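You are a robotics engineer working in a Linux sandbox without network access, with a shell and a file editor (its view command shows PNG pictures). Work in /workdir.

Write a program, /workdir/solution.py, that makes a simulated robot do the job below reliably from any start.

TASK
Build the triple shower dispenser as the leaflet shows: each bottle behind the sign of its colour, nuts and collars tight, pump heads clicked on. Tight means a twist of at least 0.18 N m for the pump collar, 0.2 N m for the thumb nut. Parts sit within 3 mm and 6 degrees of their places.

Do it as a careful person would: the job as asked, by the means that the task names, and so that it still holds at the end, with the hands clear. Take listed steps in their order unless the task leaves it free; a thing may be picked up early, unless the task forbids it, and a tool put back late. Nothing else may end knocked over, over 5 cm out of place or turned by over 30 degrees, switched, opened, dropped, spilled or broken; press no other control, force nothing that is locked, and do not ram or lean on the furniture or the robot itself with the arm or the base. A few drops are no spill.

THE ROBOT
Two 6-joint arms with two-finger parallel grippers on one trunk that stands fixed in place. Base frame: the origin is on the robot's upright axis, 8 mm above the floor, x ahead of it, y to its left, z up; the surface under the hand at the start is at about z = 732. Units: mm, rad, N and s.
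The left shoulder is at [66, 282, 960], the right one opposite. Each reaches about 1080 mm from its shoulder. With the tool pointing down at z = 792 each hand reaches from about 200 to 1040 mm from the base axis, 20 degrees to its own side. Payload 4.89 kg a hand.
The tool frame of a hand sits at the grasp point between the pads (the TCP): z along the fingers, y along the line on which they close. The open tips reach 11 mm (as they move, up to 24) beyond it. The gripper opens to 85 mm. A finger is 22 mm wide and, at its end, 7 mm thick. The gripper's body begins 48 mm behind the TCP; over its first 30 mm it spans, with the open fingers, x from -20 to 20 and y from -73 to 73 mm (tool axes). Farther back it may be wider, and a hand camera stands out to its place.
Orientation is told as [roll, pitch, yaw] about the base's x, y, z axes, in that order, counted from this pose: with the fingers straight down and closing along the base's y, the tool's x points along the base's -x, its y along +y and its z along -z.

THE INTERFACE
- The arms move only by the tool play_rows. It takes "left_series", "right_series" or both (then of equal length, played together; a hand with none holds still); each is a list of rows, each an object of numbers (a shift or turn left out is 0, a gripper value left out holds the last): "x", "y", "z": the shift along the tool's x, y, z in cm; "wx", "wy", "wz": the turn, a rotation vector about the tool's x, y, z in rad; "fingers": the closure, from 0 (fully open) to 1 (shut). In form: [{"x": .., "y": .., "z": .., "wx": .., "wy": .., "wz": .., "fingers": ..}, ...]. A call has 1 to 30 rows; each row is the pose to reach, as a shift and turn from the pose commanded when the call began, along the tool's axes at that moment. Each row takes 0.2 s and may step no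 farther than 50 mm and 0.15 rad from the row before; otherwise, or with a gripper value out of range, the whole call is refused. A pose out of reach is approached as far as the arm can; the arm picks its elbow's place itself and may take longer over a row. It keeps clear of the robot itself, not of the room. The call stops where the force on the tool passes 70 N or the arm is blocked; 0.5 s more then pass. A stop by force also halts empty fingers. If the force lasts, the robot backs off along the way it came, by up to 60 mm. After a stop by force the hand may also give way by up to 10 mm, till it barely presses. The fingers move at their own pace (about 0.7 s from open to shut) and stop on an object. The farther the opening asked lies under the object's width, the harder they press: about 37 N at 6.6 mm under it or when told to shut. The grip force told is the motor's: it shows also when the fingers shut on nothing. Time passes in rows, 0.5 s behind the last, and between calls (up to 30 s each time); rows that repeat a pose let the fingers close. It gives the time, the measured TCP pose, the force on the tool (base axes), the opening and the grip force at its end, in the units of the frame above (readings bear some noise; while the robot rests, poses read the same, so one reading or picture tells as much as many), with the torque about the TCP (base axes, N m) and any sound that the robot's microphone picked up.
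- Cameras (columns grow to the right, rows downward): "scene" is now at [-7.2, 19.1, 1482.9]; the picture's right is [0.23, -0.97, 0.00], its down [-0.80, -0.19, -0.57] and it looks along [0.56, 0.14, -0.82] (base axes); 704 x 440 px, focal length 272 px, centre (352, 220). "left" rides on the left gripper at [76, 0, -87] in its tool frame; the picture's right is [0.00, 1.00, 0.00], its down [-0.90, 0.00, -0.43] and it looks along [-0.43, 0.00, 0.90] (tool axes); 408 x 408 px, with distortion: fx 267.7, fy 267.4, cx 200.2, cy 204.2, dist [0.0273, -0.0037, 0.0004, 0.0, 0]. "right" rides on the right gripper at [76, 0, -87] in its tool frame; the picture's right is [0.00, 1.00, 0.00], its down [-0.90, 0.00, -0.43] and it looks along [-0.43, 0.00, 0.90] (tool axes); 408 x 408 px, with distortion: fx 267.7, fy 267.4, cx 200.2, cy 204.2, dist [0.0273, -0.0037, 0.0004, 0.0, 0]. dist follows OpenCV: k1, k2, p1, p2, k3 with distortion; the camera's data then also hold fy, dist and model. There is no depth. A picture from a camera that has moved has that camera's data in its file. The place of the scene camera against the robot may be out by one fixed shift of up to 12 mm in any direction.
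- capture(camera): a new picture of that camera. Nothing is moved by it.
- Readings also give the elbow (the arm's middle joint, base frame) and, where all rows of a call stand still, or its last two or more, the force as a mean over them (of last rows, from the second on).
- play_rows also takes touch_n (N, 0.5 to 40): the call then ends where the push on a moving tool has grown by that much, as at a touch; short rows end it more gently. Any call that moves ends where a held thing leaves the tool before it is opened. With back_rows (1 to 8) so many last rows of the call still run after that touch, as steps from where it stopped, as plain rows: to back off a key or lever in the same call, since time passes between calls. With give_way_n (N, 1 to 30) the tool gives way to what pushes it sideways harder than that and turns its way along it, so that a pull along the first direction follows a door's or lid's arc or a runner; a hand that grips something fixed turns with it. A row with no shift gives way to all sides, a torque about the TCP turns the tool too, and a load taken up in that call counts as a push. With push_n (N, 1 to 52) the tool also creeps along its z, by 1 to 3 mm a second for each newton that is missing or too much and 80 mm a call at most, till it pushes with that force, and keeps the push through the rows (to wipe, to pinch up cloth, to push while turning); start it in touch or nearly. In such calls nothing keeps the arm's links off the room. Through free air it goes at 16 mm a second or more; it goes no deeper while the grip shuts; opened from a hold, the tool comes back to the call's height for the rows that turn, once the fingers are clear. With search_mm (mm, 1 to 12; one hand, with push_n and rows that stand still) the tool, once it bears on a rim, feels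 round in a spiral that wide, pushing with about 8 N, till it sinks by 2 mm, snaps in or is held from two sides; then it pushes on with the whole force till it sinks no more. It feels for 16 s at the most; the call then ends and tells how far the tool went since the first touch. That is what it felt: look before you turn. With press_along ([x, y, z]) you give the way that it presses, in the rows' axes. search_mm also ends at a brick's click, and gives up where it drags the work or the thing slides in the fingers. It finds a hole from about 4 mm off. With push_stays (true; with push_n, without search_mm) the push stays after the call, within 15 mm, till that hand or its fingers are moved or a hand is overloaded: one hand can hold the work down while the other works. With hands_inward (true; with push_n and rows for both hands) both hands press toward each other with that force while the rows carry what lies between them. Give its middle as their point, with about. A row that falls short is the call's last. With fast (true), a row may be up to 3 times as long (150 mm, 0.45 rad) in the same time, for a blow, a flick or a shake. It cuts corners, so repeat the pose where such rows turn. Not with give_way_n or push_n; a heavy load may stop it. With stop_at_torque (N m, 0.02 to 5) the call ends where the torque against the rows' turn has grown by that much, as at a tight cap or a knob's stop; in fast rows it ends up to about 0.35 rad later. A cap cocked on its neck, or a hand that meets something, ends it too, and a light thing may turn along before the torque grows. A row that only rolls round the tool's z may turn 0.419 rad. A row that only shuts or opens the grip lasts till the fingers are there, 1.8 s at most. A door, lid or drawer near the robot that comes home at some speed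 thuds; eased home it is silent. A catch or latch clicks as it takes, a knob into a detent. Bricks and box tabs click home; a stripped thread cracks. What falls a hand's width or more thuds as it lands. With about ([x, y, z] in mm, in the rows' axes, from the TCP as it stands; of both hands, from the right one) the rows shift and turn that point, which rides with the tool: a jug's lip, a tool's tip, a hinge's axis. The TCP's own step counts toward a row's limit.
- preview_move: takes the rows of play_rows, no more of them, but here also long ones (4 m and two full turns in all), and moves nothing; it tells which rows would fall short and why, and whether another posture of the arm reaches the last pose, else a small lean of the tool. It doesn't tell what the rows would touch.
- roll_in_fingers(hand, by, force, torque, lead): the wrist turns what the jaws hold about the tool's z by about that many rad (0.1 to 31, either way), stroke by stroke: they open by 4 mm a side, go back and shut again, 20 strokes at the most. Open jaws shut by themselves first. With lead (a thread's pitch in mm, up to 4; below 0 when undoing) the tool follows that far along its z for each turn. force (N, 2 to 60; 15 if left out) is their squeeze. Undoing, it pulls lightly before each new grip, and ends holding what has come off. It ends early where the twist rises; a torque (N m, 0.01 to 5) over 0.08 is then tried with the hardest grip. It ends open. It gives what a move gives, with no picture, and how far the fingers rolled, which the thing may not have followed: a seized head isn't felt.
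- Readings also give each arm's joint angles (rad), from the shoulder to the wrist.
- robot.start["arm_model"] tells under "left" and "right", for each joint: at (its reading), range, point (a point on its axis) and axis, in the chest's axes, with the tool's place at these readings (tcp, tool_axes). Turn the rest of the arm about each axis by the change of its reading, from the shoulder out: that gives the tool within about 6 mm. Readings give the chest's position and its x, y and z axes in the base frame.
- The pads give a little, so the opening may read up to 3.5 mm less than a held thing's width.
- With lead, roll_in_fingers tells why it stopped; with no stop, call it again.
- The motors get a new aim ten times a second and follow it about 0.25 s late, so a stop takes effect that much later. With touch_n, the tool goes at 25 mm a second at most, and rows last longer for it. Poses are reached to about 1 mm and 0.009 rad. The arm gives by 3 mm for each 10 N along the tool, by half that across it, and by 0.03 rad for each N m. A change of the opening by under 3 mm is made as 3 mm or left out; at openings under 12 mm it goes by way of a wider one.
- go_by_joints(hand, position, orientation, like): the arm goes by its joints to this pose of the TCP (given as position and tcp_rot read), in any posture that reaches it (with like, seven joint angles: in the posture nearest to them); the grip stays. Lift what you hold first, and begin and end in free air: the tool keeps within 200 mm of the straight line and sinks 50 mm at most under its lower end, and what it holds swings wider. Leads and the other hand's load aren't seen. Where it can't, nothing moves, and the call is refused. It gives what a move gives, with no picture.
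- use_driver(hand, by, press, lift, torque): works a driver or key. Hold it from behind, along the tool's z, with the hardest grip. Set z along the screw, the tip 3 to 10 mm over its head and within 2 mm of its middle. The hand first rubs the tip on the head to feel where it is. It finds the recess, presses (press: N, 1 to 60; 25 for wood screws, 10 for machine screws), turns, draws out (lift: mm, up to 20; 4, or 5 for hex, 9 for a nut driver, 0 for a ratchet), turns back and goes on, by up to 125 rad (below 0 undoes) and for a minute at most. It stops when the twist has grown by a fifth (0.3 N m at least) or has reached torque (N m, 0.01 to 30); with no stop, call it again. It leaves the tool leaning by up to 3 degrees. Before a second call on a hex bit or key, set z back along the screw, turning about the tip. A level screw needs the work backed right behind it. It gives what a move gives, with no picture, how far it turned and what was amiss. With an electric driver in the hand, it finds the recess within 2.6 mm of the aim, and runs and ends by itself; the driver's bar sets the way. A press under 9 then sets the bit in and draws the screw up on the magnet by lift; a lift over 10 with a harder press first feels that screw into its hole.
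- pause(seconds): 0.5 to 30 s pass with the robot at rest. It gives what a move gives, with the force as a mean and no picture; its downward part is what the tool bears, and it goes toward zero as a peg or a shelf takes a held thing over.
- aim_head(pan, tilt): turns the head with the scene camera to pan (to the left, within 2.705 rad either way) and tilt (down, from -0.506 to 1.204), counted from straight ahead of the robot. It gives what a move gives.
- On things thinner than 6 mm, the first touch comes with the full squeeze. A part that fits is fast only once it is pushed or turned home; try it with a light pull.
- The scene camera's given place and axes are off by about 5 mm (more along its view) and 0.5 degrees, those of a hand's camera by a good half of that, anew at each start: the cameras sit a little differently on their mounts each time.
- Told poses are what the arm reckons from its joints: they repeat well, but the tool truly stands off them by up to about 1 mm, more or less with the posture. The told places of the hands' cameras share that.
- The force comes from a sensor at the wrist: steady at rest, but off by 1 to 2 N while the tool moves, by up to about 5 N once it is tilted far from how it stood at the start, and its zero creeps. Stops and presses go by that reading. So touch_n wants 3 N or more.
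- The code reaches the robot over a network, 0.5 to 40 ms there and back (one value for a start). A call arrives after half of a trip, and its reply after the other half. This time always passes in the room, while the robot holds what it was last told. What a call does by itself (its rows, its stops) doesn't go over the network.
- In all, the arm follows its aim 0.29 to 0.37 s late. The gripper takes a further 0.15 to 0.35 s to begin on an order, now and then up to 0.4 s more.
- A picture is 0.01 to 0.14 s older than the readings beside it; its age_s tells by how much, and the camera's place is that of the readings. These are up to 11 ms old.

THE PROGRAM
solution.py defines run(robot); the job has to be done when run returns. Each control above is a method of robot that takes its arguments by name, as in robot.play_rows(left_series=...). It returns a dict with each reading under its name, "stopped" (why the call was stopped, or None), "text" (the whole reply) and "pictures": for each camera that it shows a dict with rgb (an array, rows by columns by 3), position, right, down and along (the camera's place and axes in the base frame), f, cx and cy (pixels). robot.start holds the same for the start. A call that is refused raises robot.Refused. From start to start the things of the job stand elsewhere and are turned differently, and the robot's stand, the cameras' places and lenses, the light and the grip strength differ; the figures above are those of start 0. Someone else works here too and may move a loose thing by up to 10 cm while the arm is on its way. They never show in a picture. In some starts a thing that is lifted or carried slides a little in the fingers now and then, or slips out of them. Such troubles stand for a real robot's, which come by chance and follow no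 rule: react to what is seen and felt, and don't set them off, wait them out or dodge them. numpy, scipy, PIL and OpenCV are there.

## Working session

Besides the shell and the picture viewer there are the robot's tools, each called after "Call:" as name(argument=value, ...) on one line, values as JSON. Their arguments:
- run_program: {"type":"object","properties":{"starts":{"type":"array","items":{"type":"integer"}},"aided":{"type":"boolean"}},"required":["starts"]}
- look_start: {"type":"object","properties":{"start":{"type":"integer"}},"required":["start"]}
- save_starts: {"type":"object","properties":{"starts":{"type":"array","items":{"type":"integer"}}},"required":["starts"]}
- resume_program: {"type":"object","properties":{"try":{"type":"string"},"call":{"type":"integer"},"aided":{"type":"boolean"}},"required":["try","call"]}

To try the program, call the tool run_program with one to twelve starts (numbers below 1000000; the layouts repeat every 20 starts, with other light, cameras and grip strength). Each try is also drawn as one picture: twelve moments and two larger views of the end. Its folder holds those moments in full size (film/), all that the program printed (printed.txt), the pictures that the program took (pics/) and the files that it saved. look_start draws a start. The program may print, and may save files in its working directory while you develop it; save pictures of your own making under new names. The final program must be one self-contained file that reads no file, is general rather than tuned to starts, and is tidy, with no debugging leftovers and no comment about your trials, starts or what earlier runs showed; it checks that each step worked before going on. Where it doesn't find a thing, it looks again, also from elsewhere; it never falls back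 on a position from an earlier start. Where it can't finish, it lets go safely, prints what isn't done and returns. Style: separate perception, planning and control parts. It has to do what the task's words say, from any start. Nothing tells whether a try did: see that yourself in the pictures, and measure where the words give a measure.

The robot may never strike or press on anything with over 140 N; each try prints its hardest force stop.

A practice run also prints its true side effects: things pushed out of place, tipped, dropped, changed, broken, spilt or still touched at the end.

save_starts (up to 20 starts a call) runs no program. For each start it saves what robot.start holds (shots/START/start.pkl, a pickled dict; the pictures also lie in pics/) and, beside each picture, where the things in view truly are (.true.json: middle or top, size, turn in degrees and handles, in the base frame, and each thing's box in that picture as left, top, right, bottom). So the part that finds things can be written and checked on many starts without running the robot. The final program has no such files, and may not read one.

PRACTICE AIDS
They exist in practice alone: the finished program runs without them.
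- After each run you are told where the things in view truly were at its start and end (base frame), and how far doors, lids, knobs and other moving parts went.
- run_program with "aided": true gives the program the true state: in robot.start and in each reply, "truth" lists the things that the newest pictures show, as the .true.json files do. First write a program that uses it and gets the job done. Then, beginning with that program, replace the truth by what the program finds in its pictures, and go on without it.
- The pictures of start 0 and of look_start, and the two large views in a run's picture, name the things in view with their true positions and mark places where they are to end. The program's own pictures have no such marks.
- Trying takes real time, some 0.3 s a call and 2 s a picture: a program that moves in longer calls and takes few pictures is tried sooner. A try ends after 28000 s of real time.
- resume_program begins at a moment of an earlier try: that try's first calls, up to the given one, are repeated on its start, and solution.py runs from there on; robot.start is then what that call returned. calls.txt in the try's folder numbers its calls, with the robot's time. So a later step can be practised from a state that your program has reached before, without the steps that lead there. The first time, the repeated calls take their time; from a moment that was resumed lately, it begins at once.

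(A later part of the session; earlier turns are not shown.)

Call:
run_program(starts=[0,1,2,3,4,5,6,7,8,9], aided=true)

```text
start 0: the program ran to its end; ended at 84 s after 61 calls; force stops 0; side effects: none; picture: runs/008_start0/film.png
truly, at the start (base frame, mm): dispenser stand middle [545.0, 126.0, 792.0], turned 162.0 degrees; drip tray middle [338.0, 440.0, 742.0], turned -88.0 degrees; square bottle middle [610.0, 404.0, 789.0], turned -111.0 degrees; shampoo sign middle [481.0, 322.0, 752.0], turned -69.0 degrees; pump insert middle [594.0, -42.0, 805.0], turned -105.0 degrees; square bottle middle [580.0, 483.0, 789.0], turned -97.0 degrees; conditioner sign middle [434.0, 444.0, 752.0], turned -69.0 degrees; pump insert middle [581.0, -93.0, 805.0], turned -105.0 degrees; square bottle middle [606.0, 275.0, 789.0], turned -100.0 degrees; body wash sign middle [458.0, 383.0, 752.0], turned -69.0 degrees; pump insert middle [567.0, -145.0, 805.0], turned -105.0 degrees; locking bar middle [320.0, 138.0, 750.0], turned -97.0 degrees; pump collar middle [395.0, -4.0, 740.0], turned 82.0 degrees; pump head middle [410.0, -170.0, 754.0], turned -104.0 degrees; pump collar middle [492.0, -81.0, 740.0], turned 50.0 degrees; pump head middle [397.0, -226.0, 754.0], turned -104.0 degrees
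truly, at the end (base frame, mm): dispenser stand middle [545.0, 126.0, 792.0], turned 162.0 degrees; drip tray middle [338.0, 440.0, 742.0], turned -88.0 degrees; square bottle middle [610.0, 404.0, 789.0], turned -111.0 degrees; shampoo sign middle [481.0, 322.0, 752.0], turned -69.0 degrees; pump insert middle [594.0, -42.0, 805.0], turned -105.0 degrees; square bottle middle [580.0, 483.0, 789.0], turned -97.0 degrees; conditioner sign middle [434.0, 444.0, 752.0], turned -69.0 degrees; pump insert middle [581.0, -93.0, 805.0], turned -105.0 degrees; square bottle middle [606.0, 275.0, 789.0], turned -100.0 degrees; body wash sign middle [458.0, 383.0, 752.0], turned -69.0 degrees; pump insert middle [567.0, -145.0, 805.0], turned -105.0 degrees; locking bar middle [320.0, 138.0, 750.0], turned -97.0 degrees; pump collar middle [395.0, -4.0, 740.0], turned 82.0 degrees; pump head middle [410.0, -170.0, 754.0], turned -104.0 degrees; pump collar middle [492.0, -81.0, 740.0], turned 50.0 degrees; pump head middle [397.0, -226.0, 754.0], turned -104.0 degrees

start 1: the program ran to its end; ended at 85 s after 61 calls; force stops 0; side effects: none; picture: runs/008_start1/film.png
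truly, at the start (base frame, mm): dispenser stand middle [487.0, 96.0, 810.0], turned 173.0 degrees; drip tray middle [292.0, 391.0, 759.0], turned 101.0 degrees; square bottle middle [618.0, 271.0, 807.0], turned -109.0 degrees; shampoo sign middle [417.0, 290.0, 769.0], turned -93.0 degrees; pump insert middle [572.0, -155.0, 824.0], turned -106.0 degrees; square bottle middle [617.0, 432.0, 807.0], turned -76.0 degrees; conditioner sign middle [424.0, 424.0, 769.0], turned -93.0 degrees; pump insert middle [557.0, -207.0, 824.0], turned -106.0 degrees; square bottle middle [515.0, 273.0, 807.0], turned -92.0 degrees; body wash sign middle [420.0, 357.0, 769.0], turned -93.0 degrees; pump insert middle [541.0, -259.0, 824.0], turned -106.0 degrees; locking bar middle [281.0, 23.0, 766.0], turned -96.0 degrees; pump collar middle [475.0, -52.0, 757.0], turned -100.0 degrees; pump head middle [362.0, -221.0, 771.0], turned -100.0 degrees; pump collar middle [465.0, -192.0, 757.0], turned 96.0 degrees; pump head middle [352.0, -275.0, 771.0], turned -100.0 degrees
truly, at the end (base frame, mm): dispenser stand middle [487.0, 96.0, 810.0], turned 173.0 degrees; drip tray middle [292.0, 391.0, 759.0], turned 101.0 degrees; square bottle middle [618.0, 271.0, 807.0], turned -109.0 degrees; shampoo sign middle [417.0, 290.0, 769.0], turned -93.0 degrees; pump insert middle [572.0, -155.0, 824.0], turned -106.0 degrees; square bottle middle [617.0, 432.0, 807.0], turned -76.0 degrees; conditioner sign middle [424.0, 424.0, 769.0], turned -93.0 degrees; pump insert middle [557.0, -207.0, 824.0], turned -106.0 degrees; square bottle middle [515.0, 273.0, 807.0], turned -92.0 degrees; body wash sign middle [420.0, 357.0, 769.0], turned -93.0 degrees; pump insert middle [541.0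, -259.0, 824.0], turned -106.0 degrees; locking bar middle [281.0, 23.0, 766.0], turned -96.0 degrees; pump collar middle [475.0, -52.0, 757.0], turned -100.0 degrees; pump head middle [362.0, -221.0, 771.0], turned -100.0 degrees; pump collar middle [465.0, -192.0, 757.0], turned 96.0 degrees; pump head middle [352.0, -275.0, 771.0], turned -100.0 degrees

start 2: the program ran to its end; ended at 85 s after 61 calls; force stops 0; side effects: none; picture: runs/008_start2/film.png
truly, at the start (base frame, mm): dispenser stand middle [806.0, 96.0, 795.0], turned 179.0 degrees; drip tray middle [936.0, 341.0, 745.0], turned -84.0 degrees; square bottle middle [805.0, 389.0, 792.0], turned -96.0 degrees; shampoo sign middle [708.0, 259.0, 754.0], turned -102.0 degrees; pump insert middle [928.0, -119.0, 808.0], turned -85.0 degrees; square bottle middle [758.0, 521.0, 792.0], turned -111.0 degrees; conditioner sign middle [735.0, 386.0, 754.0], turned -102.0 degrees; pump insert middle [932.0, -171.0, 808.0], turned -85.0 degrees; square bottle middle [822.0, 271.0, 792.0], turned -93.0 degrees; body wash sign middle [722.0, 322.0, 754.0], turned -102.0 degrees; pump insert middle [936.0, -224.0, 808.0], turned -85.0 degrees; locking bar middle [604.0, 105.0, 752.0], turned -84.0 degrees; pump collar middle [818.0, -28.0, 743.0], turned 92.0 degrees; pump head middle [694.0, -97.0, 756.0], turned -101.0 degrees; pump collar middle [863.0, -185.0, 743.0], turned 81.0 degrees; pump head middle [684.0, -153.0, 756.0], turned -101.0 degrees
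truly, at the end (base frame, mm): dispenser stand middle [806.0, 96.0, 795.0], turned 179.0 degrees; drip tray middle [936.0, 341.0, 745.0], turned -84.0 degrees; square bottle middle [805.0, 389.0, 792.0], turned -96.0 degrees; shampoo sign middle [708.0, 259.0, 754.0], turned -102.0 degrees; pump insert middle [928.0, -119.0, 808.0], turned -85.0 degrees; square bottle middle [758.0, 521.0, 792.0], turned -111.0 degrees; conditioner sign middle [735.0, 386.0, 754.0], turned -102.0 degrees; pump insert middle [932.0, -171.0, 808.0], turned -85.0 degrees; square bottle middle [822.0, 271.0, 792.0], turned -93.0 degrees; body wash sign middle [722.0, 322.0, 754.0], turned -102.0 degrees; pump insert middle [936.0, -224.0, 808.0], turned -85.0 degrees; locking bar middle [604.0, 105.0, 752.0], turned -84.0 degrees; pump collar middle [818.0, -28.0, 743.0], turned 92.0 degrees; pump head middle [694.0, -97.0, 756.0], turned -101.0 degrees; pump collar middle [863.0, -185.0, 743.0], turned 81.0 degrees; pump head middle [684.0, -153.0, 756.0], turned -101.0 degrees

start 3: the program ran to its end; ended at 90 s after 61 calls; force stops 0; side effects: none; picture: runs/008_start3/film.png
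truly, at the start (base frame, mm): dispenser stand middle [552.0, 89.0, 799.0], turned -79.0 degrees; drip tray middle [487.0, 350.0, 750.0], turned -86.0 degrees; square bottle middle [615.0, 410.0, 796.0], turned 109.0 degrees; shampoo sign middle [361.0, 325.0, 760.0], turned -114.0 degrees; pump insert middle [663.0, -145.0, 812.0], turned -88.0 degrees; square bottle middle [668.0, 505.0, 796.0], turned -95.0 degrees; conditioner sign middle [413.0, 442.0, 760.0], turned -114.0 degrees; pump insert middle [665.0, -196.0, 812.0], turned -88.0 degrees; square bottle middle [599.0, 320.0, 796.0], turned -73.0 degrees; body wash sign middle [387.0, 384.0, 760.0], turned -114.0 degrees; pump insert middle [666.0, -248.0, 812.0], turned -88.0 degrees; locking bar middle [351.0, 140.0, 757.0], turned -82.0 degrees; pump collar middle [585.0, -149.0, 749.0], turned 78.0 degrees; pump head middle [420.0, -131.0, 762.0], turned -91.0 degrees; pump collar middle [565.0, -220.0, 749.0], turned -83.0 degrees; pump head middle [419.0, -188.0, 762.0], turned -91.0 degrees
truly, at the end (base frame, mm): dispenser stand middle [552.0, 89.0, 799.0], turned -79.0 degrees; drip tray middle [487.0, 350.0, 750.0], turned -86.0 degrees; square bottle middle [615.0, 410.0, 796.0], turned 109.0 degrees; shampoo sign middle [361.0, 325.0, 760.0], turned -114.0 degrees; pump insert middle [663.0, -145.0, 812.0], turned -88.0 degrees; square bottle middle [668.0, 505.0, 796.0], turned -95.0 degrees; conditioner sign middle [413.0, 442.0, 760.0], turned -114.0 degrees; pump insert middle [665.0, -196.0, 812.0], turned -88.0 degrees; square bottle middle [599.0, 320.0, 796.0], turned -73.0 degrees; body wash sign middle [387.0, 384.0, 760.0], turned -114.0 degrees; pump insert middle [666.0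, -248.0, 812.0], turned -88.0 degrees; locking bar middle [351.0, 140.0, 757.0], turned -82.0 degrees; pump collar middle [585.0, -149.0, 749.0], turned 78.0 degrees; pump head middle [420.0, -131.0, 762.0], turned -91.0 degrees; pump collar middle [565.0, -220.0, 749.0], turned -83.0 degrees; pump head middle [419.0, -188.0, 762.0], turned -91.0 degrees

start 4: the program ran to its end; ended at 85 s after 61 calls; force stops 0; side effects: none; picture: runs/008_start4/film.png
truly, at the start (base frame, mm): dispenser stand middle [577.0, -3.0, 795.0], turned -92.0 degrees; drip tray middle [624.0, 549.0, 745.0], turned 6.0 degrees; square bottle middle [509.0, 283.0, 792.0], turned -124.0 degrees; shampoo sign middle [402.0, 255.0, 755.0], turned -91.0 degrees; pump insert middle [627.0, -234.0, 808.0], turned -93.0 degrees; square bottle middle [615.0, 412.0, 792.0], turned -109.0 degrees; conditioner sign middle [405.0, 384.0, 755.0], turned -91.0 degrees; pump insert middle [625.0, -286.0, 808.0], turned -93.0 degrees; square bottle middle [619.0, 214.0, 792.0], turned -85.0 degrees; body wash sign middle [404.0, 319.0, 755.0], turned -91.0 degrees; pump insert middle [622.0, -339.0, 808.0], turned -93.0 degrees; locking bar middle [371.0, 71.0, 753.0], turned -88.0 degrees; pump collar middle [440.0, -90.0, 744.0], turned 68.0 degrees; pump head middle [435.0, -223.0, 756.0], turned -98.0 degrees; pump collar middle [515.0, -198.0, 744.0], turned 61.0 degrees; pump head middle [427.0, -279.0, 756.0], turned -98.0 degrees
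truly, at the end (base frame, mm): dispenser stand middle [577.0, -3.0, 795.0], turned -92.0 degrees; drip tray middle [624.0, 549.0, 745.0], turned 6.0 degrees; square bottle middle [509.0, 283.0, 792.0], turned -124.0 degrees; shampoo sign middle [402.0, 255.0, 755.0], turned -91.0 degrees; pump insert middle [627.0, -234.0, 808.0], turned -93.0 degrees; square bottle middle [615.0, 412.0, 792.0], turned -109.0 degrees; conditioner sign middle [405.0, 384.0, 755.0], turned -91.0 degrees; pump insert middle [625.0, -286.0, 808.0], turned -93.0 degrees; square bottle middle [619.0, 214.0, 792.0], turned -85.0 degrees; body wash sign middle [404.0, 319.0, 755.0], turned -91.0 degrees; pump insert middle [622.0, -339.0, 808.0], turned -93.0 degrees; locking bar middle [371.0, 71.0, 753.0], turned -88.0 degrees; pump collar middle [440.0, -90.0, 744.0], turned 68.0 degrees; pump head middle [435.0, -223.0, 756.0], turned -98.0 degrees; pump collar middle [515.0, -198.0, 744.0], turned 61.0 degrees; pump head middle [427.0, -279.0, 756.0], turned -98.0 degrees

start 5: the program ran to its end; ended at 84 s after 61 calls; force stops 0; side effects: none; picture: runs/008_start5/film.png
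truly, at the start (base frame, mm): dispenser stand middle [533.0, -72.0, 805.0], turned -5.0 degrees; drip tray middle [455.0, 164.0, 749.0], turned 93.0 degrees; square bottle middle [627.0, 297.0, 802.0], turned -123.0 degrees; shampoo sign middle [376.0, 251.0, 760.0], turned -61.0 degrees; pump insert middle [638.0, -231.0, 820.0], turned -92.0 degrees; square bottle middle [535.0, 429.0, 802.0], turned -85.0 degrees; conditioner sign middle [306.0, 379.0, 760.0], turned -61.0 degrees; pump insert middle [636.0, -290.0, 820.0], turned -92.0 degrees; square bottle middle [591.0, 98.0, 802.0], turned -101.0 degrees; body wash sign middle [341.0, 315.0, 760.0], turned -61.0 degrees; pump insert middle [635.0, -349.0, 820.0], turned -92.0 degrees; locking bar middle [330.0, 15.0, 754.0], turned -97.0 degrees; pump collar middle [552.0, -255.0, 747.0], turned 108.0 degrees; pump head middle [459.0, -159.0, 751.0], turned -85.0 degrees; pump collar middle [516.0, -196.0, 747.0], turned 89.0 degrees; pump head middle [390.0, -282.0, 754.0], turned -90.0 degrees
truly, at the end (base frame, mm): dispenser stand middle [533.0, -72.0, 805.0], turned -5.0 degrees; drip tray middle [455.0, 164.0, 749.0], turned 93.0 degrees; square bottle middle [627.0, 297.0, 802.0], turned -123.0 degrees; shampoo sign middle [376.0, 251.0, 760.0], turned -61.0 degrees; pump insert middle [638.0, -231.0, 820.0], turned -92.0 degrees; square bottle middle [535.0, 429.0, 802.0], turned -85.0 degrees; conditioner sign middle [306.0, 379.0, 760.0], turned -61.0 degrees; pump insert middle [636.0, -290.0, 820.0], turned -92.0 degrees; square bottle middle [591.0, 98.0, 802.0], turned -101.0 degrees; body wash sign middle [341.0, 315.0, 760.0], turned -61.0 degrees; pump insert middle [635.0, -349.0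, 820.0], turned -92.0 degrees; locking bar middle [330.0, 15.0, 754.0], turned -97.0 degrees; pump collar middle [552.0, -255.0, 747.0], turned 108.0 degrees; pump head middle [459.0, -159.0, 751.0], turned -85.0 degrees; pump collar middle [516.0, -196.0, 747.0], turned 89.0 degrees; pump head middle [390.0, -282.0, 754.0], turned -90.0 degrees

start 6: the program ran to its end; ended at 84 s after 61 calls; force stops 0; side effects: none; picture: runs/008_start6/film.png
truly, at the start (base frame, mm): dispenser stand middle [530.0, 32.0, 798.0], turned -98.0 degrees; drip tray middle [400.0, 257.0, 747.0], turned 88.0 degrees; square bottle middle [534.0, 307.0, 795.0], turned 58.0 degrees; shampoo sign middle [292.0, 215.0, 757.0], turned -108.0 degrees; pump insert middle [566.0, -172.0, 811.0], turned -81.0 degrees; square bottle middle [577.0, 402.0, 795.0], turned -62.0 degrees; conditioner sign middle [334.0, 342.0, 757.0], turned -108.0 degrees; pump insert middle [575.0, -225.0, 811.0], turned -81.0 degrees; square bottle middle [521.0, 228.0, 795.0], turned -82.0 degrees; body wash sign middle [313.0, 278.0, 757.0], turned -108.0 degrees; pump insert middle [584.0, -278.0, 811.0], turned -81.0 degrees; locking bar middle [368.0, -21.0, 754.0], turned -90.0 degrees; pump collar middle [450.0, -185.0, 745.0], turned -27.0 degrees; pump head middle [354.0, -204.0, 758.0], turned -46.0 degrees; pump collar middle [469.0, -240.0, 745.0], turned 84.0 degrees; pump head middle [359.0, -268.0, 758.0], turned -89.0 degrees
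truly, at the end (base frame, mm): dispenser stand middle [530.0, 32.0, 798.0], turned -98.0 degrees; drip tray middle [400.0, 257.0, 747.0], turned 88.0 degrees; square bottle middle [534.0, 307.0, 795.0], turned 58.0 degrees; shampoo sign middle [292.0, 215.0, 757.0], turned -108.0 degrees; pump insert middle [566.0, -172.0, 811.0], turned -81.0 degrees; square bottle middle [577.0, 402.0, 795.0], turned -62.0 degrees; conditioner sign middle [334.0, 342.0, 757.0], turned -108.0 degrees; pump insert middle [575.0, -225.0, 811.0], turned -81.0 degrees; square bottle middle [521.0, 228.0, 795.0], turned -82.0 degrees; body wash sign middle [313.0, 278.0, 757.0], turned -108.0 degrees; pump insert middle [584.0, -278.0, 811.0], turned -81.0 degrees; locking bar middle [368.0, -21.0, 754.0], turned -90.0 degrees; pump collar middle [450.0, -185.0, 745.0], turned -27.0 degrees; pump head middle [354.0, -204.0, 758.0], turned -46.0 degrees; pump collar middle [469.0, -240.0, 745.0], turned 84.0 degrees; pump head middle [359.0, -268.0, 758.0], turned -89.0 degrees

start 7: the program ran to its end; ended at 82 s after 61 calls; force stops 0; side effects: none; picture: runs/008_start7/film.png
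truly, at the start (base frame, mm): dispenser stand middle [584.0, 215.0, 808.0], turned -169.0 degrees; drip tray middle [445.0, 467.0, 759.0], turned -69.0 degrees; square bottle middle [585.0, 444.0, 806.0], turned -97.0 degrees; shampoo sign middle [342.0, 378.0, 768.0], turned -97.0 degrees; pump insert middle [696.0, 21.0, 822.0], turned -101.0 degrees; square bottle middle [573.0, 534.0, 806.0], turned -100.0 degrees; conditioner sign middle [358.0, 507.0, 768.0], turned -97.0 degrees; pump insert middle [686.0, -31.0, 822.0], turned -101.0 degrees; square bottle middle [675.0, 359.0, 806.0], turned -86.0 degrees; body wash sign middle [350.0, 442.0, 768.0], turned -97.0 degrees; pump insert middle [676.0, -82.0, 822.0], turned -101.0 degrees; locking bar middle [372.0, 179.0, 766.0], turned -100.0 degrees; pump collar middle [591.0, -30.0, 758.0], turned -49.0 degrees; pump head middle [440.0, -5.0, 770.0], turned -76.0 degrees; pump collar middle [587.0, -136.0, 758.0], turned 75.0 degrees; pump head middle [440.0, -58.0, 770.0], turned -23.0 degrees
truly, at the end (base frame, mm): dispenser stand middle [584.0, 215.0, 808.0], turned -169.0 degrees; drip tray middle [445.0, 467.0, 759.0], turned -69.0 degrees; square bottle middle [585.0, 444.0, 806.0], turned -97.0 degrees; shampoo sign middle [342.0, 378.0, 768.0], turned -97.0 degrees; pump insert middle [696.0, 21.0, 822.0], turned -101.0 degrees; square bottle middle [573.0, 534.0, 806.0], turned -100.0 degrees; conditioner sign middle [358.0, 507.0, 768.0], turned -97.0 degrees; pump insert middle [686.0, -31.0, 822.0], turned -101.0 degrees; square bottle middle [675.0, 359.0, 806.0], turned -86.0 degrees; body wash sign middle [350.0, 442.0, 768.0], turned -97.0 degrees; pump insert middle [676.0,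 -82.0, 822.0], turned -101.0 degrees; locking bar middle [372.0, 179.0, 766.0], turned -100.0 degrees; pump collar middle [591.0, -30.0, 758.0], turned -49.0 degrees; pump head middle [440.0, -5.0, 770.0], turned -76.0 degrees; pump collar middle [587.0, -136.0, 758.0], turned 75.0 degrees; pump head middle [440.0, -58.0, 770.0], turned -23.0 degrees

start 8: the program ran to its end; ended at 85 s after 61 calls; force stops 0; side effects: none; picture: runs/008_start8/film.png
truly, at the start (base frame, mm): dispenser stand middle [785.0, 66.0, 795.0], turned 95.0 degrees; drip tray middle [736.0, 368.0, 746.0], turned -86.0 degrees; square bottle middle [931.0, 264.0, 792.0], turned -71.0 degrees; shampoo sign middle [601.0, 264.0, 755.0], turned -95.0 degrees; pump insert middle [811.0, -232.0, 808.0], turned -81.0 degrees; square bottle middle [890.0, 448.0, 792.0], turned -77.0 degrees; conditioner sign middle [613.0, 391.0, 755.0], turned -95.0 degrees; pump insert middle [818.0, -283.0, 808.0], turned -81.0 degrees; square bottle middle [798.0, 274.0, 792.0], turned -93.0 degrees; body wash sign middle [607.0, 327.0, 755.0], turned -95.0 degrees; pump insert middle [826.0, -334.0, 808.0], turned -81.0 degrees; locking bar middle [563.0, 71.0, 752.0], turned -94.0 degrees; pump collar middle [659.0, -116.0, 744.0], turned 146.0 degrees; pump head middle [652.0, -192.0, 757.0], turned -92.0 degrees; pump collar middle [768.0, -153.0, 744.0], turned 88.0 degrees; pump head middle [637.0, -242.0, 757.0], turned -124.0 degrees
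truly, at the end (base frame, mm): dispenser stand middle [785.0, 66.0, 795.0], turned 95.0 degrees; drip tray middle [736.0, 368.0, 746.0], turned -86.0 degrees; square bottle middle [931.0, 264.0, 792.0], turned -71.0 degrees; shampoo sign middle [601.0, 264.0, 755.0], turned -95.0 degrees; square bottle middle [890.0, 448.0, 792.0], turned -77.0 degrees; conditioner sign middle [613.0, 391.0, 755.0], turned -95.0 degrees; square bottle middle [798.0, 274.0, 792.0], turned -93.0 degrees; body wash sign middle [607.0, 327.0, 755.0], turned -95.0 degrees; locking bar middle [563.0, 71.0, 752.0], turned -94.0 degrees; pump collar middle [659.0, -116.0, 744.0], turned 146.0 degrees; pump head middle [652.0, -192.0, 757.0], turned -92.0 degrees; pump collar middle [768.0, -153.0, 744.0], turned 88.0 degrees; pump collar middle [739.0, -261.0, 744.0], turned 83.0 degrees; thumb nut middle [581.0, -110.0, 744.0], turned -107.0 degrees

start 9: the program ran to its end; ended at 84 s after 61 calls; force stops 0; side effects: none; picture: runs/008_start9/film.png
truly, at the start (base frame, mm): dispenser stand middle [774.0, 84.0, 806.0], turned 94.0 degrees; drip tray middle [925.0, 161.0, 757.0], turned 91.0 degrees; square bottle middle [827.0, 416.0, 803.0], turned -108.0 degrees; shampoo sign middle [740.0, 379.0, 766.0], turned -98.0 degrees; pump insert middle [858.0, -128.0, 819.0], turned -77.0 degrees; square bottle middle [954.0, 398.0, 803.0], turned -94.0 degrees; conditioner sign middle [758.0, 506.0, 766.0], turned -98.0 degrees; pump insert middle [870.0, -178.0, 819.0], turned -77.0 degrees; square bottle middle [815.0, 299.0, 803.0], turned -110.0 degrees; body wash sign middle [749.0, 443.0, 766.0], turned -98.0 degrees; pump insert middle [882.0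, -229.0, 819.0], turned -77.0 degrees; locking bar middle [605.0, 159.0, 765.0], turned -91.0 degrees; pump collar middle [783.0, -123.0, 756.0], turned 94.0 degrees; pump head middle [692.0, -160.0, 769.0], turned -97.0 degrees; pump collar middle [788.0, -188.0, 756.0], turned 85.0 degrees; pump head middle [674.0, -218.0, 769.0], turned -142.0 degrees
truly, at the end (base frame, mm): dispenser stand middle [774.0, 84.0, 806.0], turned 94.0 degrees; drip tray middle [925.0, 161.0, 757.0], turned 91.0 degrees; square bottle middle [827.0, 416.0, 803.0], turned -108.0 degrees; shampoo sign middle [740.0, 379.0, 766.0], turned -98.0 degrees; square bottle middle [954.0, 398.0, 803.0], turned -94.0 degrees; conditioner sign middle [758.0, 506.0, 766.0], turned -98.0 degrees; square bottle middle [815.0, 299.0, 803.0], turned -110.0 degrees; body wash sign middle [749.0, 443.0, 766.0], turned -98.0 degrees; locking bar middle [605.0, 159.0, 765.0], turned -91.0 degrees; pump head middle [692.0, -160.0, 769.0], turned -97.0 degrees; pump collar middle [788.0, -188.0, 756.0], turned 85.0 degrees; pump head middle [674.0, -218.0, 769.0], turned -142.0 degrees; pump collar middle [761.0, -294.0, 756.0], turned 82.0 degrees; pump head middle [680.0, -266.0, 769.0], turned -97.0 degrees; thumb nut middle [626.0, -62.0, 755.0], turned 101.0 degrees; thumb nut middle [727.0, -91.0, 755.0], turned 110.0 degrees
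```

Call:
run_program(starts=[10,11,12,13,14,15,16,17,18,19], aided=true)

```text
start 10: the program ran to its end; ended at 84 s after 61 calls; force stops 0; side effects: none; picture: runs/009_start10/film.png
truly, at the start (base frame, mm): dispenser stand middle [538.0, 69.0, 794.0], turned 76.0 degrees; drip tray middle [471.0, 344.0, 743.0], turned -84.0 degrees; square bottle middle [663.0, 327.0, 791.0], turned -88.0 degrees; shampoo sign middle [323.0, 269.0, 753.0], turned -116.0 degrees; pump insert middle [644.0, -154.0, 808.0], turned -105.0 degrees; square bottle middle [602.0, 425.0, 791.0], turned -77.0 degrees; conditioner sign middle [382.0, 387.0, 753.0], turned -116.0 degrees; pump insert middle [631.0, -206.0, 808.0], turned -105.0 degrees; square bottle middle [572.0, 300.0, 791.0], turned -97.0 degrees; body wash sign middle [353.0, 328.0, 753.0], turned -116.0 degrees; pump insert middle [617.0, -257.0, 808.0], turned -105.0 degrees; locking bar middle [363.0, 49.0, 749.0], turned -75.0 degrees; pump collar middle [469.0, -128.0, 742.0], turned 96.0 degrees; pump head middle [446.0, -196.0, 756.0], turned 17.0 degrees; pump collar middle [535.0, -172.0, 742.0], turned 96.0 degrees; pump head middle [442.0, -257.0, 756.0], turned -73.0 degrees
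truly, at the end (base frame, mm): dispenser stand middle [538.0, 69.0, 794.0], turned 76.0 degrees; drip tray middle [471.0, 344.0, 743.0], turned -84.0 degrees; square bottle middle [663.0, 327.0, 791.0], turned -88.0 degrees; shampoo sign middle [323.0, 269.0, 753.0], turned -116.0 degrees; square bottle middle [602.0, 425.0, 791.0], turned -77.0 degrees; conditioner sign middle [382.0, 387.0, 753.0], turned -116.0 degrees; square bottle middle [572.0, 300.0, 791.0], turned -97.0 degrees; body wash sign middle [353.0, 328.0, 753.0], turned -116.0 degrees; locking bar middle [363.0, 49.0, 749.0], turned -75.0 degrees; pump collar middle [469.0, -128.0, 742.0], turned 96.0 degrees; pump collar middle [535.0, -172.0, 742.0], turned 96.0 degrees; thumb nut middle [346.0, -178.0, 742.0], turned 127.0 degrees; thumb nut middle [377.0, -256.0, 742.0], turned 99.0 degrees; twine spool middle [511.0, -809.0, 776.0], turned -85.0 degrees

start 11: the program ran to its end; ended at 88 s after 61 calls; force stops 0; side effects: none; picture: runs/009_start11/film.png
truly, at the start (base frame, mm): dispenser stand middle [682.0, 50.0, 808.0], turned -102.0 degrees; drip tray middle [802.0, 548.0, 755.0], turned 12.0 degrees; square bottle middle [600.0, 292.0, 805.0], turned -89.0 degrees; shampoo sign middle [461.0, 304.0, 765.0], turned -112.0 degrees; pump insert middle [663.0, -193.0, 823.0], turned -96.0 degrees; square bottle middle [718.0, 383.0, 805.0], turned -59.0 degrees; conditioner sign middle [514.0, 433.0, 765.0], turned -112.0 degrees; pump insert middle [657.0, -249.0, 823.0], turned -96.0 degrees; square bottle middle [740.0, 281.0, 805.0], turned -120.0 degrees; body wash sign middle [488.0, 368.0, 765.0], turned -112.0 degrees; pump insert middle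 [652.0, -306.0, 823.0], turned -96.0 degrees; locking bar middle [432.0, 67.0, 761.0], turned -91.0 degrees; pump collar middle [592.0, -141.0, 754.0], turned 80.0 degrees; pump head middle [518.0, -67.0, 766.0], turned 166.0 degrees; pump collar middle [588.0, -198.0, 754.0], turned 81.0 degrees; pump head middle [492.0, -150.0, 766.0], turned -104.0 degrees
truly, at the end (base frame, mm): dispenser stand middle [682.0, 50.0, 808.0], turned -102.0 degrees; drip tray middle [802.0, 548.0, 755.0], turned 12.0 degrees; square bottle middle [600.0, 292.0, 805.0], turned -89.0 degrees; shampoo sign middle [461.0, 304.0, 765.0], turned -112.0 degrees; square bottle middle [718.0, 383.0, 805.0], turned -59.0 degrees; conditioner sign middle [514.0, 433.0, 765.0], turned -112.0 degrees; pump insert middle [657.0, -249.0, 823.0], turned -96.0 degrees; square bottle middle [740.0, 281.0, 805.0], turned -120.0 degrees; body wash sign middle [488.0, 368.0, 765.0], turned -112.0 degrees; pump insert middle [652.0, -306.0, 823.0], turned -96.0 degrees; locking bar middle [432.0, 67.0, 761.0], turned -91.0 degrees; pump collar middle [592.0, -141.0, 754.0], turned 80.0 degrees; pump head middle [518.0, -67.0, 766.0], turned 166.0 degrees; pump collar middle [588.0, -198.0, 754.0], turned 81.0 degrees; thumb nut middle [391.0, -130.0, 753.0], turned 90.0 degrees; thumb nut middle [403.0, -198.0, 753.0], turned 70.0 degrees

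start 12: the program ran to its end; ended at 83 s after 61 calls; force stops 0; side effects: none; picture: runs/009_start12/film.png
truly, at the start (base frame, mm): dispenser stand middle [555.0, 169.0, 808.0], turned -89.0 degrees; drip tray middle [454.0, 650.0, 752.0], turned -167.0 degrees; square bottle middle [574.0, 476.0, 804.0], turned -90.0 degrees; shampoo sign middle [457.0, 405.0, 763.0], turned -85.0 degrees; pump insert middle [634.0, -81.0, 822.0], turned -74.0 degrees; square bottle middle [577.0, 572.0, 804.0], turned -89.0 degrees; conditioner sign middle [444.0, 548.0, 763.0], turned -85.0 degrees; pump insert middle [649.0, -137.0, 822.0], turned -74.0 degrees; square bottle middle [552.0, 393.0, 804.0], turned -83.0 degrees; body wash sign middle [451.0, 477.0, 763.0], turned -85.0 degrees; pump insert middle [665.0, -193.0, 822.0], turned -74.0 degrees; locking bar middle [364.0, 172.0, 759.0], turned -106.0 degrees; pump collar middle [544.0, -34.0, 751.0], turned 90.0 degrees; pump head middle [422.0, -55.0, 765.0], turned -87.0 degrees; pump collar middle [516.0, -108.0, 751.0], turned 113.0 degrees; pump head middle [422.0, -103.0, 765.0], turned -170.0 degrees
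truly, at the end (base frame, mm): dispenser stand middle [555.0, 169.0, 808.0], turned -89.0 degrees; drip tray middle [454.0, 650.0, 752.0], turned -167.0 degrees; square bottle middle [574.0, 476.0, 804.0], turned -90.0 degrees; shampoo sign middle [457.0, 405.0, 763.0], turned -85.0 degrees; square bottle middle [577.0, 572.0, 804.0], turned -89.0 degrees; conditioner sign middle [444.0, 548.0, 763.0], turned -85.0 degrees; square bottle middle [552.0, 393.0, 804.0], turned -83.0 degrees; body wash sign middle [451.0, 477.0, 763.0], turned -85.0 degrees; locking bar middle [364.0, 172.0, 759.0], turned -106.0 degrees; pump collar middle [544.0, -34.0, 751.0], turned 90.0 degrees; thumb nut middle [333.0, -19.0, 750.0], turned 109.0 degrees; thumb nut middle [333.0, -86.0, 750.0], turned 111.0 degrees; twine spool middle [467.0, -681.0, 784.0], turned -88.0 degrees; bath salts box middle [392.0, -838.0, 766.0], turned -92.0 degrees; sleep mask box middle [482.0, -826.0, 755.0], turned -83.0 degrees

start 13: the program ran to its end; ended at 86 s after 61 calls; force stops 0; side effects: none; picture: runs/009_start13/film.png
truly, at the start (base frame, mm): dispenser stand middle [542.0, 67.0, 800.0], turned -82.0 degrees; drip tray middle [497.0, 349.0, 745.0], turned -89.0 degrees; square bottle middle [617.0, 368.0, 797.0], turned -61.0 degrees; shampoo sign middle [421.0, 288.0, 755.0], turned -78.0 degrees; pump insert middle [641.0, -165.0, 815.0], turned -86.0 degrees; square bottle middle [683.0, 492.0, 797.0], turned -110.0 degrees; conditioner sign middle [391.0, 430.0, 755.0], turned -78.0 degrees; pump insert middle [644.0, -223.0, 815.0], turned -86.0 degrees; square bottle middle [594.0, 273.0, 797.0], turned -97.0 degrees; body wash sign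 middle [406.0, 359.0, 755.0], turned -78.0 degrees; pump insert middle [648.0, -281.0, 815.0], turned -86.0 degrees; locking bar middle [386.0, 66.0, 750.0], turned -91.0 degrees; pump collar middle [544.0, -128.0, 743.0], turned 77.0 degrees; pump head middle [455.0, -155.0, 758.0], turned -88.0 degrees; pump collar middle [556.0, -200.0, 743.0], turned 94.0 degrees; pump head middle [457.0, -214.0, 758.0], turned -88.0 degrees
truly, at the end (base frame, mm): dispenser stand middle [542.0, 67.0, 800.0], turned -82.0 degrees; drip tray middle [497.0, 349.0, 745.0], turned -89.0 degrees; square bottle middle [617.0, 368.0, 797.0], turned -61.0 degrees; shampoo sign middle [421.0, 288.0, 755.0], turned -78.0 degrees; square bottle middle [683.0, 492.0, 797.0], turned -110.0 degrees; conditioner sign middle [391.0, 430.0, 755.0], turned -78.0 degrees; square bottle middle [594.0, 273.0, 797.0], turned -97.0 degrees; body wash sign middle [406.0, 359.0, 755.0], turned -78.0 degrees; locking bar middle [386.0, 66.0, 750.0], turned -91.0 degrees; pump collar middle [544.0, -128.0, 743.0], turned 77.0 degrees; pump head middle [455.0, -155.0, 758.0], turned -88.0 degrees; pump collar middle [556.0, -200.0, 743.0], turned 94.0 degrees; pump head middle [457.0, -214.0, 758.0], turned -88.0 degrees; pump collar middle [539.0, -258.0, 743.0], turned 106.0 degrees; pump head middle [458.0, -272.0, 758.0], turned -88.0 degrees; twine spool middle [499.0, -793.0, 779.0], turned -88.0 degrees

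start 14: the program ran to its end; ended at 88 s after 61 calls; force stops 0; side effects: none; picture: runs/009_start14/film.png
truly, at the start (base frame, mm): dispenser stand middle [573.0, -68.0, 793.0], turned -98.0 degrees; drip tray middle [487.0, 374.0, 741.0], turned -20.0 degrees; square bottle middle [555.0, 221.0, 790.0], turned -126.0 degrees; shampoo sign middle [456.0, 149.0, 751.0], turned -92.0 degrees; pump insert middle [560.0, -346.0, 807.0], turned -95.0 degrees; square bottle middle [647.0, 205.0, 790.0], turned -104.0 degrees; conditioner sign middle [461.0, 283.0, 751.0], turned -92.0 degrees; pump insert middle [555.0, -401.0, 807.0], turned -95.0 degrees; square bottle middle [706.0, 107.0, 790.0], turned -108.0 degrees; body wash sign middle [459.0, 216.0, 751.0], turned -92.0 degrees; pump insert middle [550.0, -455.0, 807.0], turned -95.0 degrees; locking bar middle [378.0, -31.0, 748.0], turned -80.0 degrees; pump collar middle [604.0, -279.0, 740.0], turned -35.0 degrees; pump head middle [394.0, -245.0, 753.0], turned 141.0 degrees; pump collar middle [505.0, -269.0, 740.0], turned 60.0 degrees; pump head middle [389.0, -325.0, 753.0], turned -89.0 degrees
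truly, at the end (base frame, mm): dispenser stand middle [573.0, -68.0, 793.0], turned -98.0 degrees; drip tray middle [487.0, 374.0, 741.0], turned -20.0 degrees; square bottle middle [555.0, 221.0, 790.0], turned -126.0 degrees; shampoo sign middle [456.0, 149.0, 751.0], turned -92.0 degrees; pump insert middle [560.0, -346.0, 807.0], turned -95.0 degrees; square bottle middle [647.0, 205.0, 790.0], turned -104.0 degrees; conditioner sign middle [461.0, 283.0, 751.0], turned -92.0 degrees; pump insert middle [555.0, -401.0, 807.0], turned -95.0 degrees; square bottle middle [706.0, 107.0, 790.0], turned -108.0 degrees; body wash sign middle [459.0, 216.0, 751.0], turned -92.0 degrees; pump insert middle [550.0, -455.0, 807.0], turned -95.0 degrees; locking bar middle [378.0, -31.0, 748.0], turned -80.0 degrees; pump collar middle [604.0, -279.0, 740.0], turned -35.0 degrees; pump head middle [394.0, -245.0, 753.0], turned 141.0 degrees; pump collar middle [505.0, -269.0, 740.0], turned 60.0 degrees; pump head middle [389.0, -325.0, 753.0], turned -89.0 degrees

start 15: the program ran to its end; ended at 86 s after 61 calls; force stops 0; side effects: none; picture: runs/009_start15/film.png
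truly, at the start (base frame, mm): dispenser stand middle [502.0, 57.0, 790.0], turned -74.0 degrees; drip tray middle [725.0, 335.0, 742.0], turned -107.0 degrees; square bottle middle [553.0, 390.0, 787.0], turned -90.0 degrees; pump insert middle [562.0, -203.0, 803.0], turned -62.0 degrees; square bottle middle [474.0, 391.0, 787.0], turned -105.0 degrees; conditioner sign middle [370.0, 440.0, 751.0], turned -74.0 degrees; pump insert middle [587.0, -248.0, 803.0], turned -62.0 degrees; square bottle middle [534.0, 324.0, 787.0], turned -92.0 degrees; body wash sign middle [388.0, 379.0, 751.0], turned -74.0 degrees; pump insert middle [611.0, -293.0, 803.0], turned -62.0 degrees; locking bar middle [319.0, 79.0, 750.0], turned -86.0 degrees; pump collar middle [478.0, -129.0, 741.0], turned 108.0 degrees; pump head middle [406.0, -204.0, 753.0], turned 151.0 degrees; pump collar middle [472.0, -233.0, 741.0], turned -169.0 degrees; pump head middle [390.0, -280.0, 754.0], turned -93.0 degrees; pump collar middle [486.0, -287.0, 741.0], turned 94.0 degrees
truly, at the end (base frame, mm): dispenser stand middle [502.0, 57.0, 790.0], turned -74.0 degrees; drip tray middle [725.0, 335.0, 742.0], turned -107.0 degrees; square bottle middle [553.0, 390.0, 787.0], turned -90.0 degrees; shampoo sign middle [405.0, 319.0, 751.0], turned -74.0 degrees; square bottle middle [474.0, 391.0, 787.0], turned -105.0 degrees; conditioner sign middle [370.0, 440.0, 751.0], turned -74.0 degrees; square bottle middle [534.0, 324.0, 787.0], turned -92.0 degrees; body wash sign middle [388.0, 379.0, 751.0], turned -74.0 degrees; locking bar middle [319.0, 79.0, 750.0], turned -86.0 degrees; pump collar middle [478.0, -129.0, 741.0], turned 108.0 degrees; pump head middle [390.0, -280.0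, 754.0], turned -93.0 degrees; pump head middle [387.0, -339.0, 754.0], turned -94.0 degrees; thumb nut middle [342.0, -135.0, 740.0], turned -11.0 degrees; twine spool middle [410.0, -801.0, 780.0], turned -89.0 degrees

start 16: the program ran to its end; ended at 87 s after 61 calls; force stops 0; side effects: none; picture: runs/009_start16/film.png
truly, at the start (base frame, mm): dispenser stand middle [646.0, 71.0, 805.0], turned 59.0 degrees; drip tray middle [559.0, 356.0, 751.0], turned -88.0 degrees; square bottle middle [741.0, 390.0, 802.0], turned -62.0 degrees; shampoo sign middle [403.0, 263.0, 761.0], turned -119.0 degrees; pump insert middle [767.0, -144.0, 819.0], turned -96.0 degrees; square bottle middle [637.0, 364.0, 802.0], turned -109.0 degrees; conditioner sign middle [472.0, 387.0, 761.0], turned -119.0 degrees; pump insert middle [761.0, -201.0, 819.0], turned -96.0 degrees; square bottle middle [665.0, 287.0, 802.0], turned -82.0 degrees; body wash sign middle [438.0, 325.0, 761.0], turned -119.0 degrees; pump insert middle [755.0, -258.0, 819.0], turned -96.0 degrees; locking bar middle [446.0, 52.0, 756.0], turned -79.0 degrees; pump collar middle [641.0, -146.0, 749.0], turned -119.0 degrees; pump head middle [554.0, -210.0, 763.0], turned -90.0 degrees; pump collar middle [642.0, -216.0, 749.0], turned 80.0 degrees; pump head middle [554.0, -266.0, 763.0], turned -90.0 degrees
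truly, at the end (base frame, mm): dispenser stand middle [646.0, 71.0, 805.0], turned 59.0 degrees; drip tray middle [559.0, 356.0, 751.0], turned -88.0 degrees; square bottle middle [741.0, 390.0, 802.0], turned -62.0 degrees; shampoo sign middle [403.0, 263.0, 761.0], turned -119.0 degrees; pump insert middle [767.0, -144.0, 819.0], turned -96.0 degrees; square bottle middle [637.0, 364.0, 802.0], turned -109.0 degrees; conditioner sign middle [472.0, 387.0, 761.0], turned -119.0 degrees; pump insert middle [761.0, -201.0, 819.0], turned -96.0 degrees; square bottle middle [665.0, 287.0, 802.0], turned -82.0 degrees; body wash sign middle [438.0, 325.0, 761.0], turned -119.0 degrees; pump insert middle [755.0, -258.0, 819.0], turned -96.0 degrees; locking bar middle [446.0, 52.0, 756.0], turned -79.0 degrees; pump collar middle [641.0, -146.0, 749.0], turned -119.0 degrees; pump head middle [554.0, -210.0, 763.0], turned -90.0 degrees; pump collar middle [642.0, -216.0, 749.0], turned 80.0 degrees; pump head middle [554.0, -266.0, 763.0], turned -90.0 degrees

start 17: the program ran to its end; ended at 86 s after 61 calls; force stops 0; side effects: none; picture: runs/009_start17/film.png
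truly, at the start (base frame, mm): dispenser stand middle [643.0, 57.0, 791.0], turned 48.0 degrees; drip tray middle [463.0, 387.0, 743.0], turned 90.0 degrees; square bottle middle [817.0, 261.0, 788.0], turned -117.0 degrees; shampoo sign middle [556.0, 263.0, 752.0], turned -118.0 degrees; pump insert middle [677.0, -218.0, 804.0], turned -81.0 degrees; square bottle middle [675.0, 464.0, 788.0], turned -98.0 degrees; conditioner sign middle [616.0, 374.0, 752.0], turned -118.0 degrees; pump insert middle [685.0, -269.0, 804.0], turned -81.0 degrees; square bottle middle [741.0, 280.0, 788.0], turned -97.0 degrees; body wash sign middle [586.0, 319.0, 752.0], turned -118.0 degrees; pump insert middle [693.0, -319.0, 804.0], turned -81.0 degrees; locking bar middle [438.0, 83.0, 750.0], turned -99.0 degrees; pump collar middle [560.0, -111.0, 741.0], turned 85.0 degrees; pump head middle [478.0, -138.0, 755.0], turned -175.0 degrees; pump collar middle [606.0, -154.0, 741.0], turned 63.0 degrees; pump head middle [488.0, -230.0, 755.0], turned -81.0 degrees
truly, at the end (base frame, mm): dispenser stand middle [643.0, 57.0, 791.0], turned 48.0 degrees; drip tray middle [463.0, 387.0, 743.0], turned 90.0 degrees; square bottle middle [817.0, 261.0, 788.0], turned -117.0 degrees; shampoo sign middle [556.0, 263.0, 752.0], turned -118.0 degrees; square bottle middle [675.0, 464.0, 788.0], turned -98.0 degrees; conditioner sign middle [616.0, 374.0, 752.0], turned -118.0 degrees; square bottle middle [741.0, 280.0, 788.0], turned -97.0 degrees; body wash sign middle [586.0, 319.0, 752.0], turned -118.0 degrees; locking bar middle [438.0, 83.0, 750.0], turned -99.0 degrees; pump collar middle [560.0, -111.0, 741.0], turned 85.0 degrees; pump head middle [478.0, -138.0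, 755.0], turned -175.0 degrees; pump collar middle [606.0, -154.0, 741.0], turned 63.0 degrees; twine spool middle [450.0, -794.0, 779.0], turned -96.0 degrees

start 18: the program ran to its end; ended at 87 s after 61 calls; force stops 0; side effects: none; picture: runs/009_start18/film.png
truly, at the start (base frame, mm): dispenser stand middle [519.0, 82.0, 796.0], turned -121.0 degrees; drip tray middle [413.0, 407.0, 741.0], turned -91.0 degrees; square bottle middle [501.0, 389.0, 793.0], turned -65.0 degrees; shampoo sign middle [310.0, 253.0, 752.0], turned -89.0 degrees; pump insert middle [551.0, -149.0, 811.0], turned -86.0 degrees; square bottle middle [587.0, 476.0, 793.0], turned -74.0 degrees; conditioner sign middle [306.0, 397.0, 752.0], turned -89.0 degrees; pump insert middle [555.0, -207.0, 811.0], turned -86.0 degrees; square bottle middle [591.0, 320.0, 793.0], turned -108.0 degrees; body wash sign middle [308.0, 325.0, 752.0], turned -89.0 degrees; pump insert middle [559.0, -265.0, 811.0], turned -86.0 degrees; locking bar middle [304.0, 48.0, 746.0], turned -89.0 degrees; pump collar middle [468.0, -149.0, 740.0], turned 93.0 degrees; pump head middle [369.0, -194.0, 753.0], turned -87.0 degrees; pump collar middle [446.0, -212.0, 740.0], turned -87.0 degrees; pump head middle [372.0, -248.0, 753.0], turned -87.0 degrees
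truly, at the end (base frame, mm): dispenser stand middle [519.0, 82.0, 796.0], turned -121.0 degrees; drip tray middle [413.0, 407.0, 741.0], turned -91.0 degrees; square bottle middle [501.0, 389.0, 793.0], turned -65.0 degrees; shampoo sign middle [310.0, 253.0, 752.0], turned -89.0 degrees; pump insert middle [551.0, -149.0, 811.0], turned -86.0 degrees; square bottle middle [587.0, 476.0, 793.0], turned -74.0 degrees; conditioner sign middle [306.0, 397.0, 752.0], turned -89.0 degrees; pump insert middle [555.0, -207.0, 811.0], turned -86.0 degrees; square bottle middle [591.0, 320.0, 793.0], turned -108.0 degrees; body wash sign middle [308.0, 325.0, 752.0], turned -89.0 degrees; pump insert middle [559.0, -265.0, 811.0], turned -86.0 degrees; locking bar middle [304.0, 48.0, 746.0], turned -89.0 degrees; pump collar middle [468.0, -149.0, 740.0], turned 93.0 degrees; pump head middle [369.0, -194.0, 753.0], turned -87.0 degrees; pump collar middle [446.0, -212.0, 740.0], turned -87.0 degrees; pump head middle [372.0, -248.0, 753.0], turned -87.0 degrees

start 19: the program ran to its end; ended at 84 s after 61 calls; force stops 0; side effects: none; picture: runs/009_start19/film.png
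truly, at the start (base frame, mm): dispenser stand middle [559.0, 5.0, 799.0], turned 174.0 degrees; drip tray middle [618.0, 517.0, 748.0], turned 28.0 degrees; square bottle middle [490.0, 355.0, 796.0], turned -126.0 degrees; shampoo sign middle [363.0, 244.0, 757.0], turned -85.0 degrees; pump insert middle [598.0, -188.0, 813.0], turned -85.0 degrees; square bottle middle [654.0, 291.0, 796.0], turned -109.0 degrees; conditioner sign middle [351.0, 379.0, 757.0], turned -85.0 degrees; pump insert middle [603.0, -243.0, 813.0], turned -85.0 degrees; square bottle middle [603.0, 203.0, 796.0], turned -59.0 degrees; body wash sign middle [357.0, 312.0, 757.0], turned -85.0 degrees; pump insert middle [608.0, -297.0, 813.0], turned -85.0 degrees; locking bar middle [347.0, -16.0, 755.0], turned -95.0 degrees; pump collar middle [509.0, -160.0, 746.0], turned 117.0 degrees; pump head middle [425.0, -248.0, 760.0], turned 95.0 degrees; pump collar middle [516.0, -273.0, 746.0], turned 95.0 degrees; pump head middle [410.0, -314.0, 760.0], turned -80.0 degrees
truly, at the end (base frame, mm): dispenser stand middle [559.0, 5.0, 799.0], turned 174.0 degrees; drip tray middle [618.0, 517.0, 748.0], turned 28.0 degrees; square bottle middle [490.0, 355.0, 796.0], turned -126.0 degrees; shampoo sign middle [363.0, 244.0, 757.0], turned -85.0 degrees; pump insert middle [598.0, -188.0, 813.0], turned -85.0 degrees; square bottle middle [654.0, 291.0, 796.0], turned -109.0 degrees; conditioner sign middle [351.0, 379.0, 757.0], turned -85.0 degrees; pump insert middle [603.0, -243.0, 813.0], turned -85.0 degrees; square bottle middle [603.0, 203.0, 796.0], turned -59.0 degrees; body wash sign middle [357.0, 312.0, 757.0], turned -85.0 degrees; pump insert middle [608.0, -297.0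, 813.0], turned -85.0 degrees; locking bar middle [347.0, -16.0, 755.0], turned -95.0 degrees; pump collar middle [509.0, -160.0, 746.0], turned 117.0 degrees; pump head middle [425.0, -248.0, 760.0], turned 95.0 degrees; pump collar middle [516.0, -273.0, 746.0], turned 95.0 degrees; pump head middle [410.0, -314.0, 760.0], turned -80.0 degrees
```

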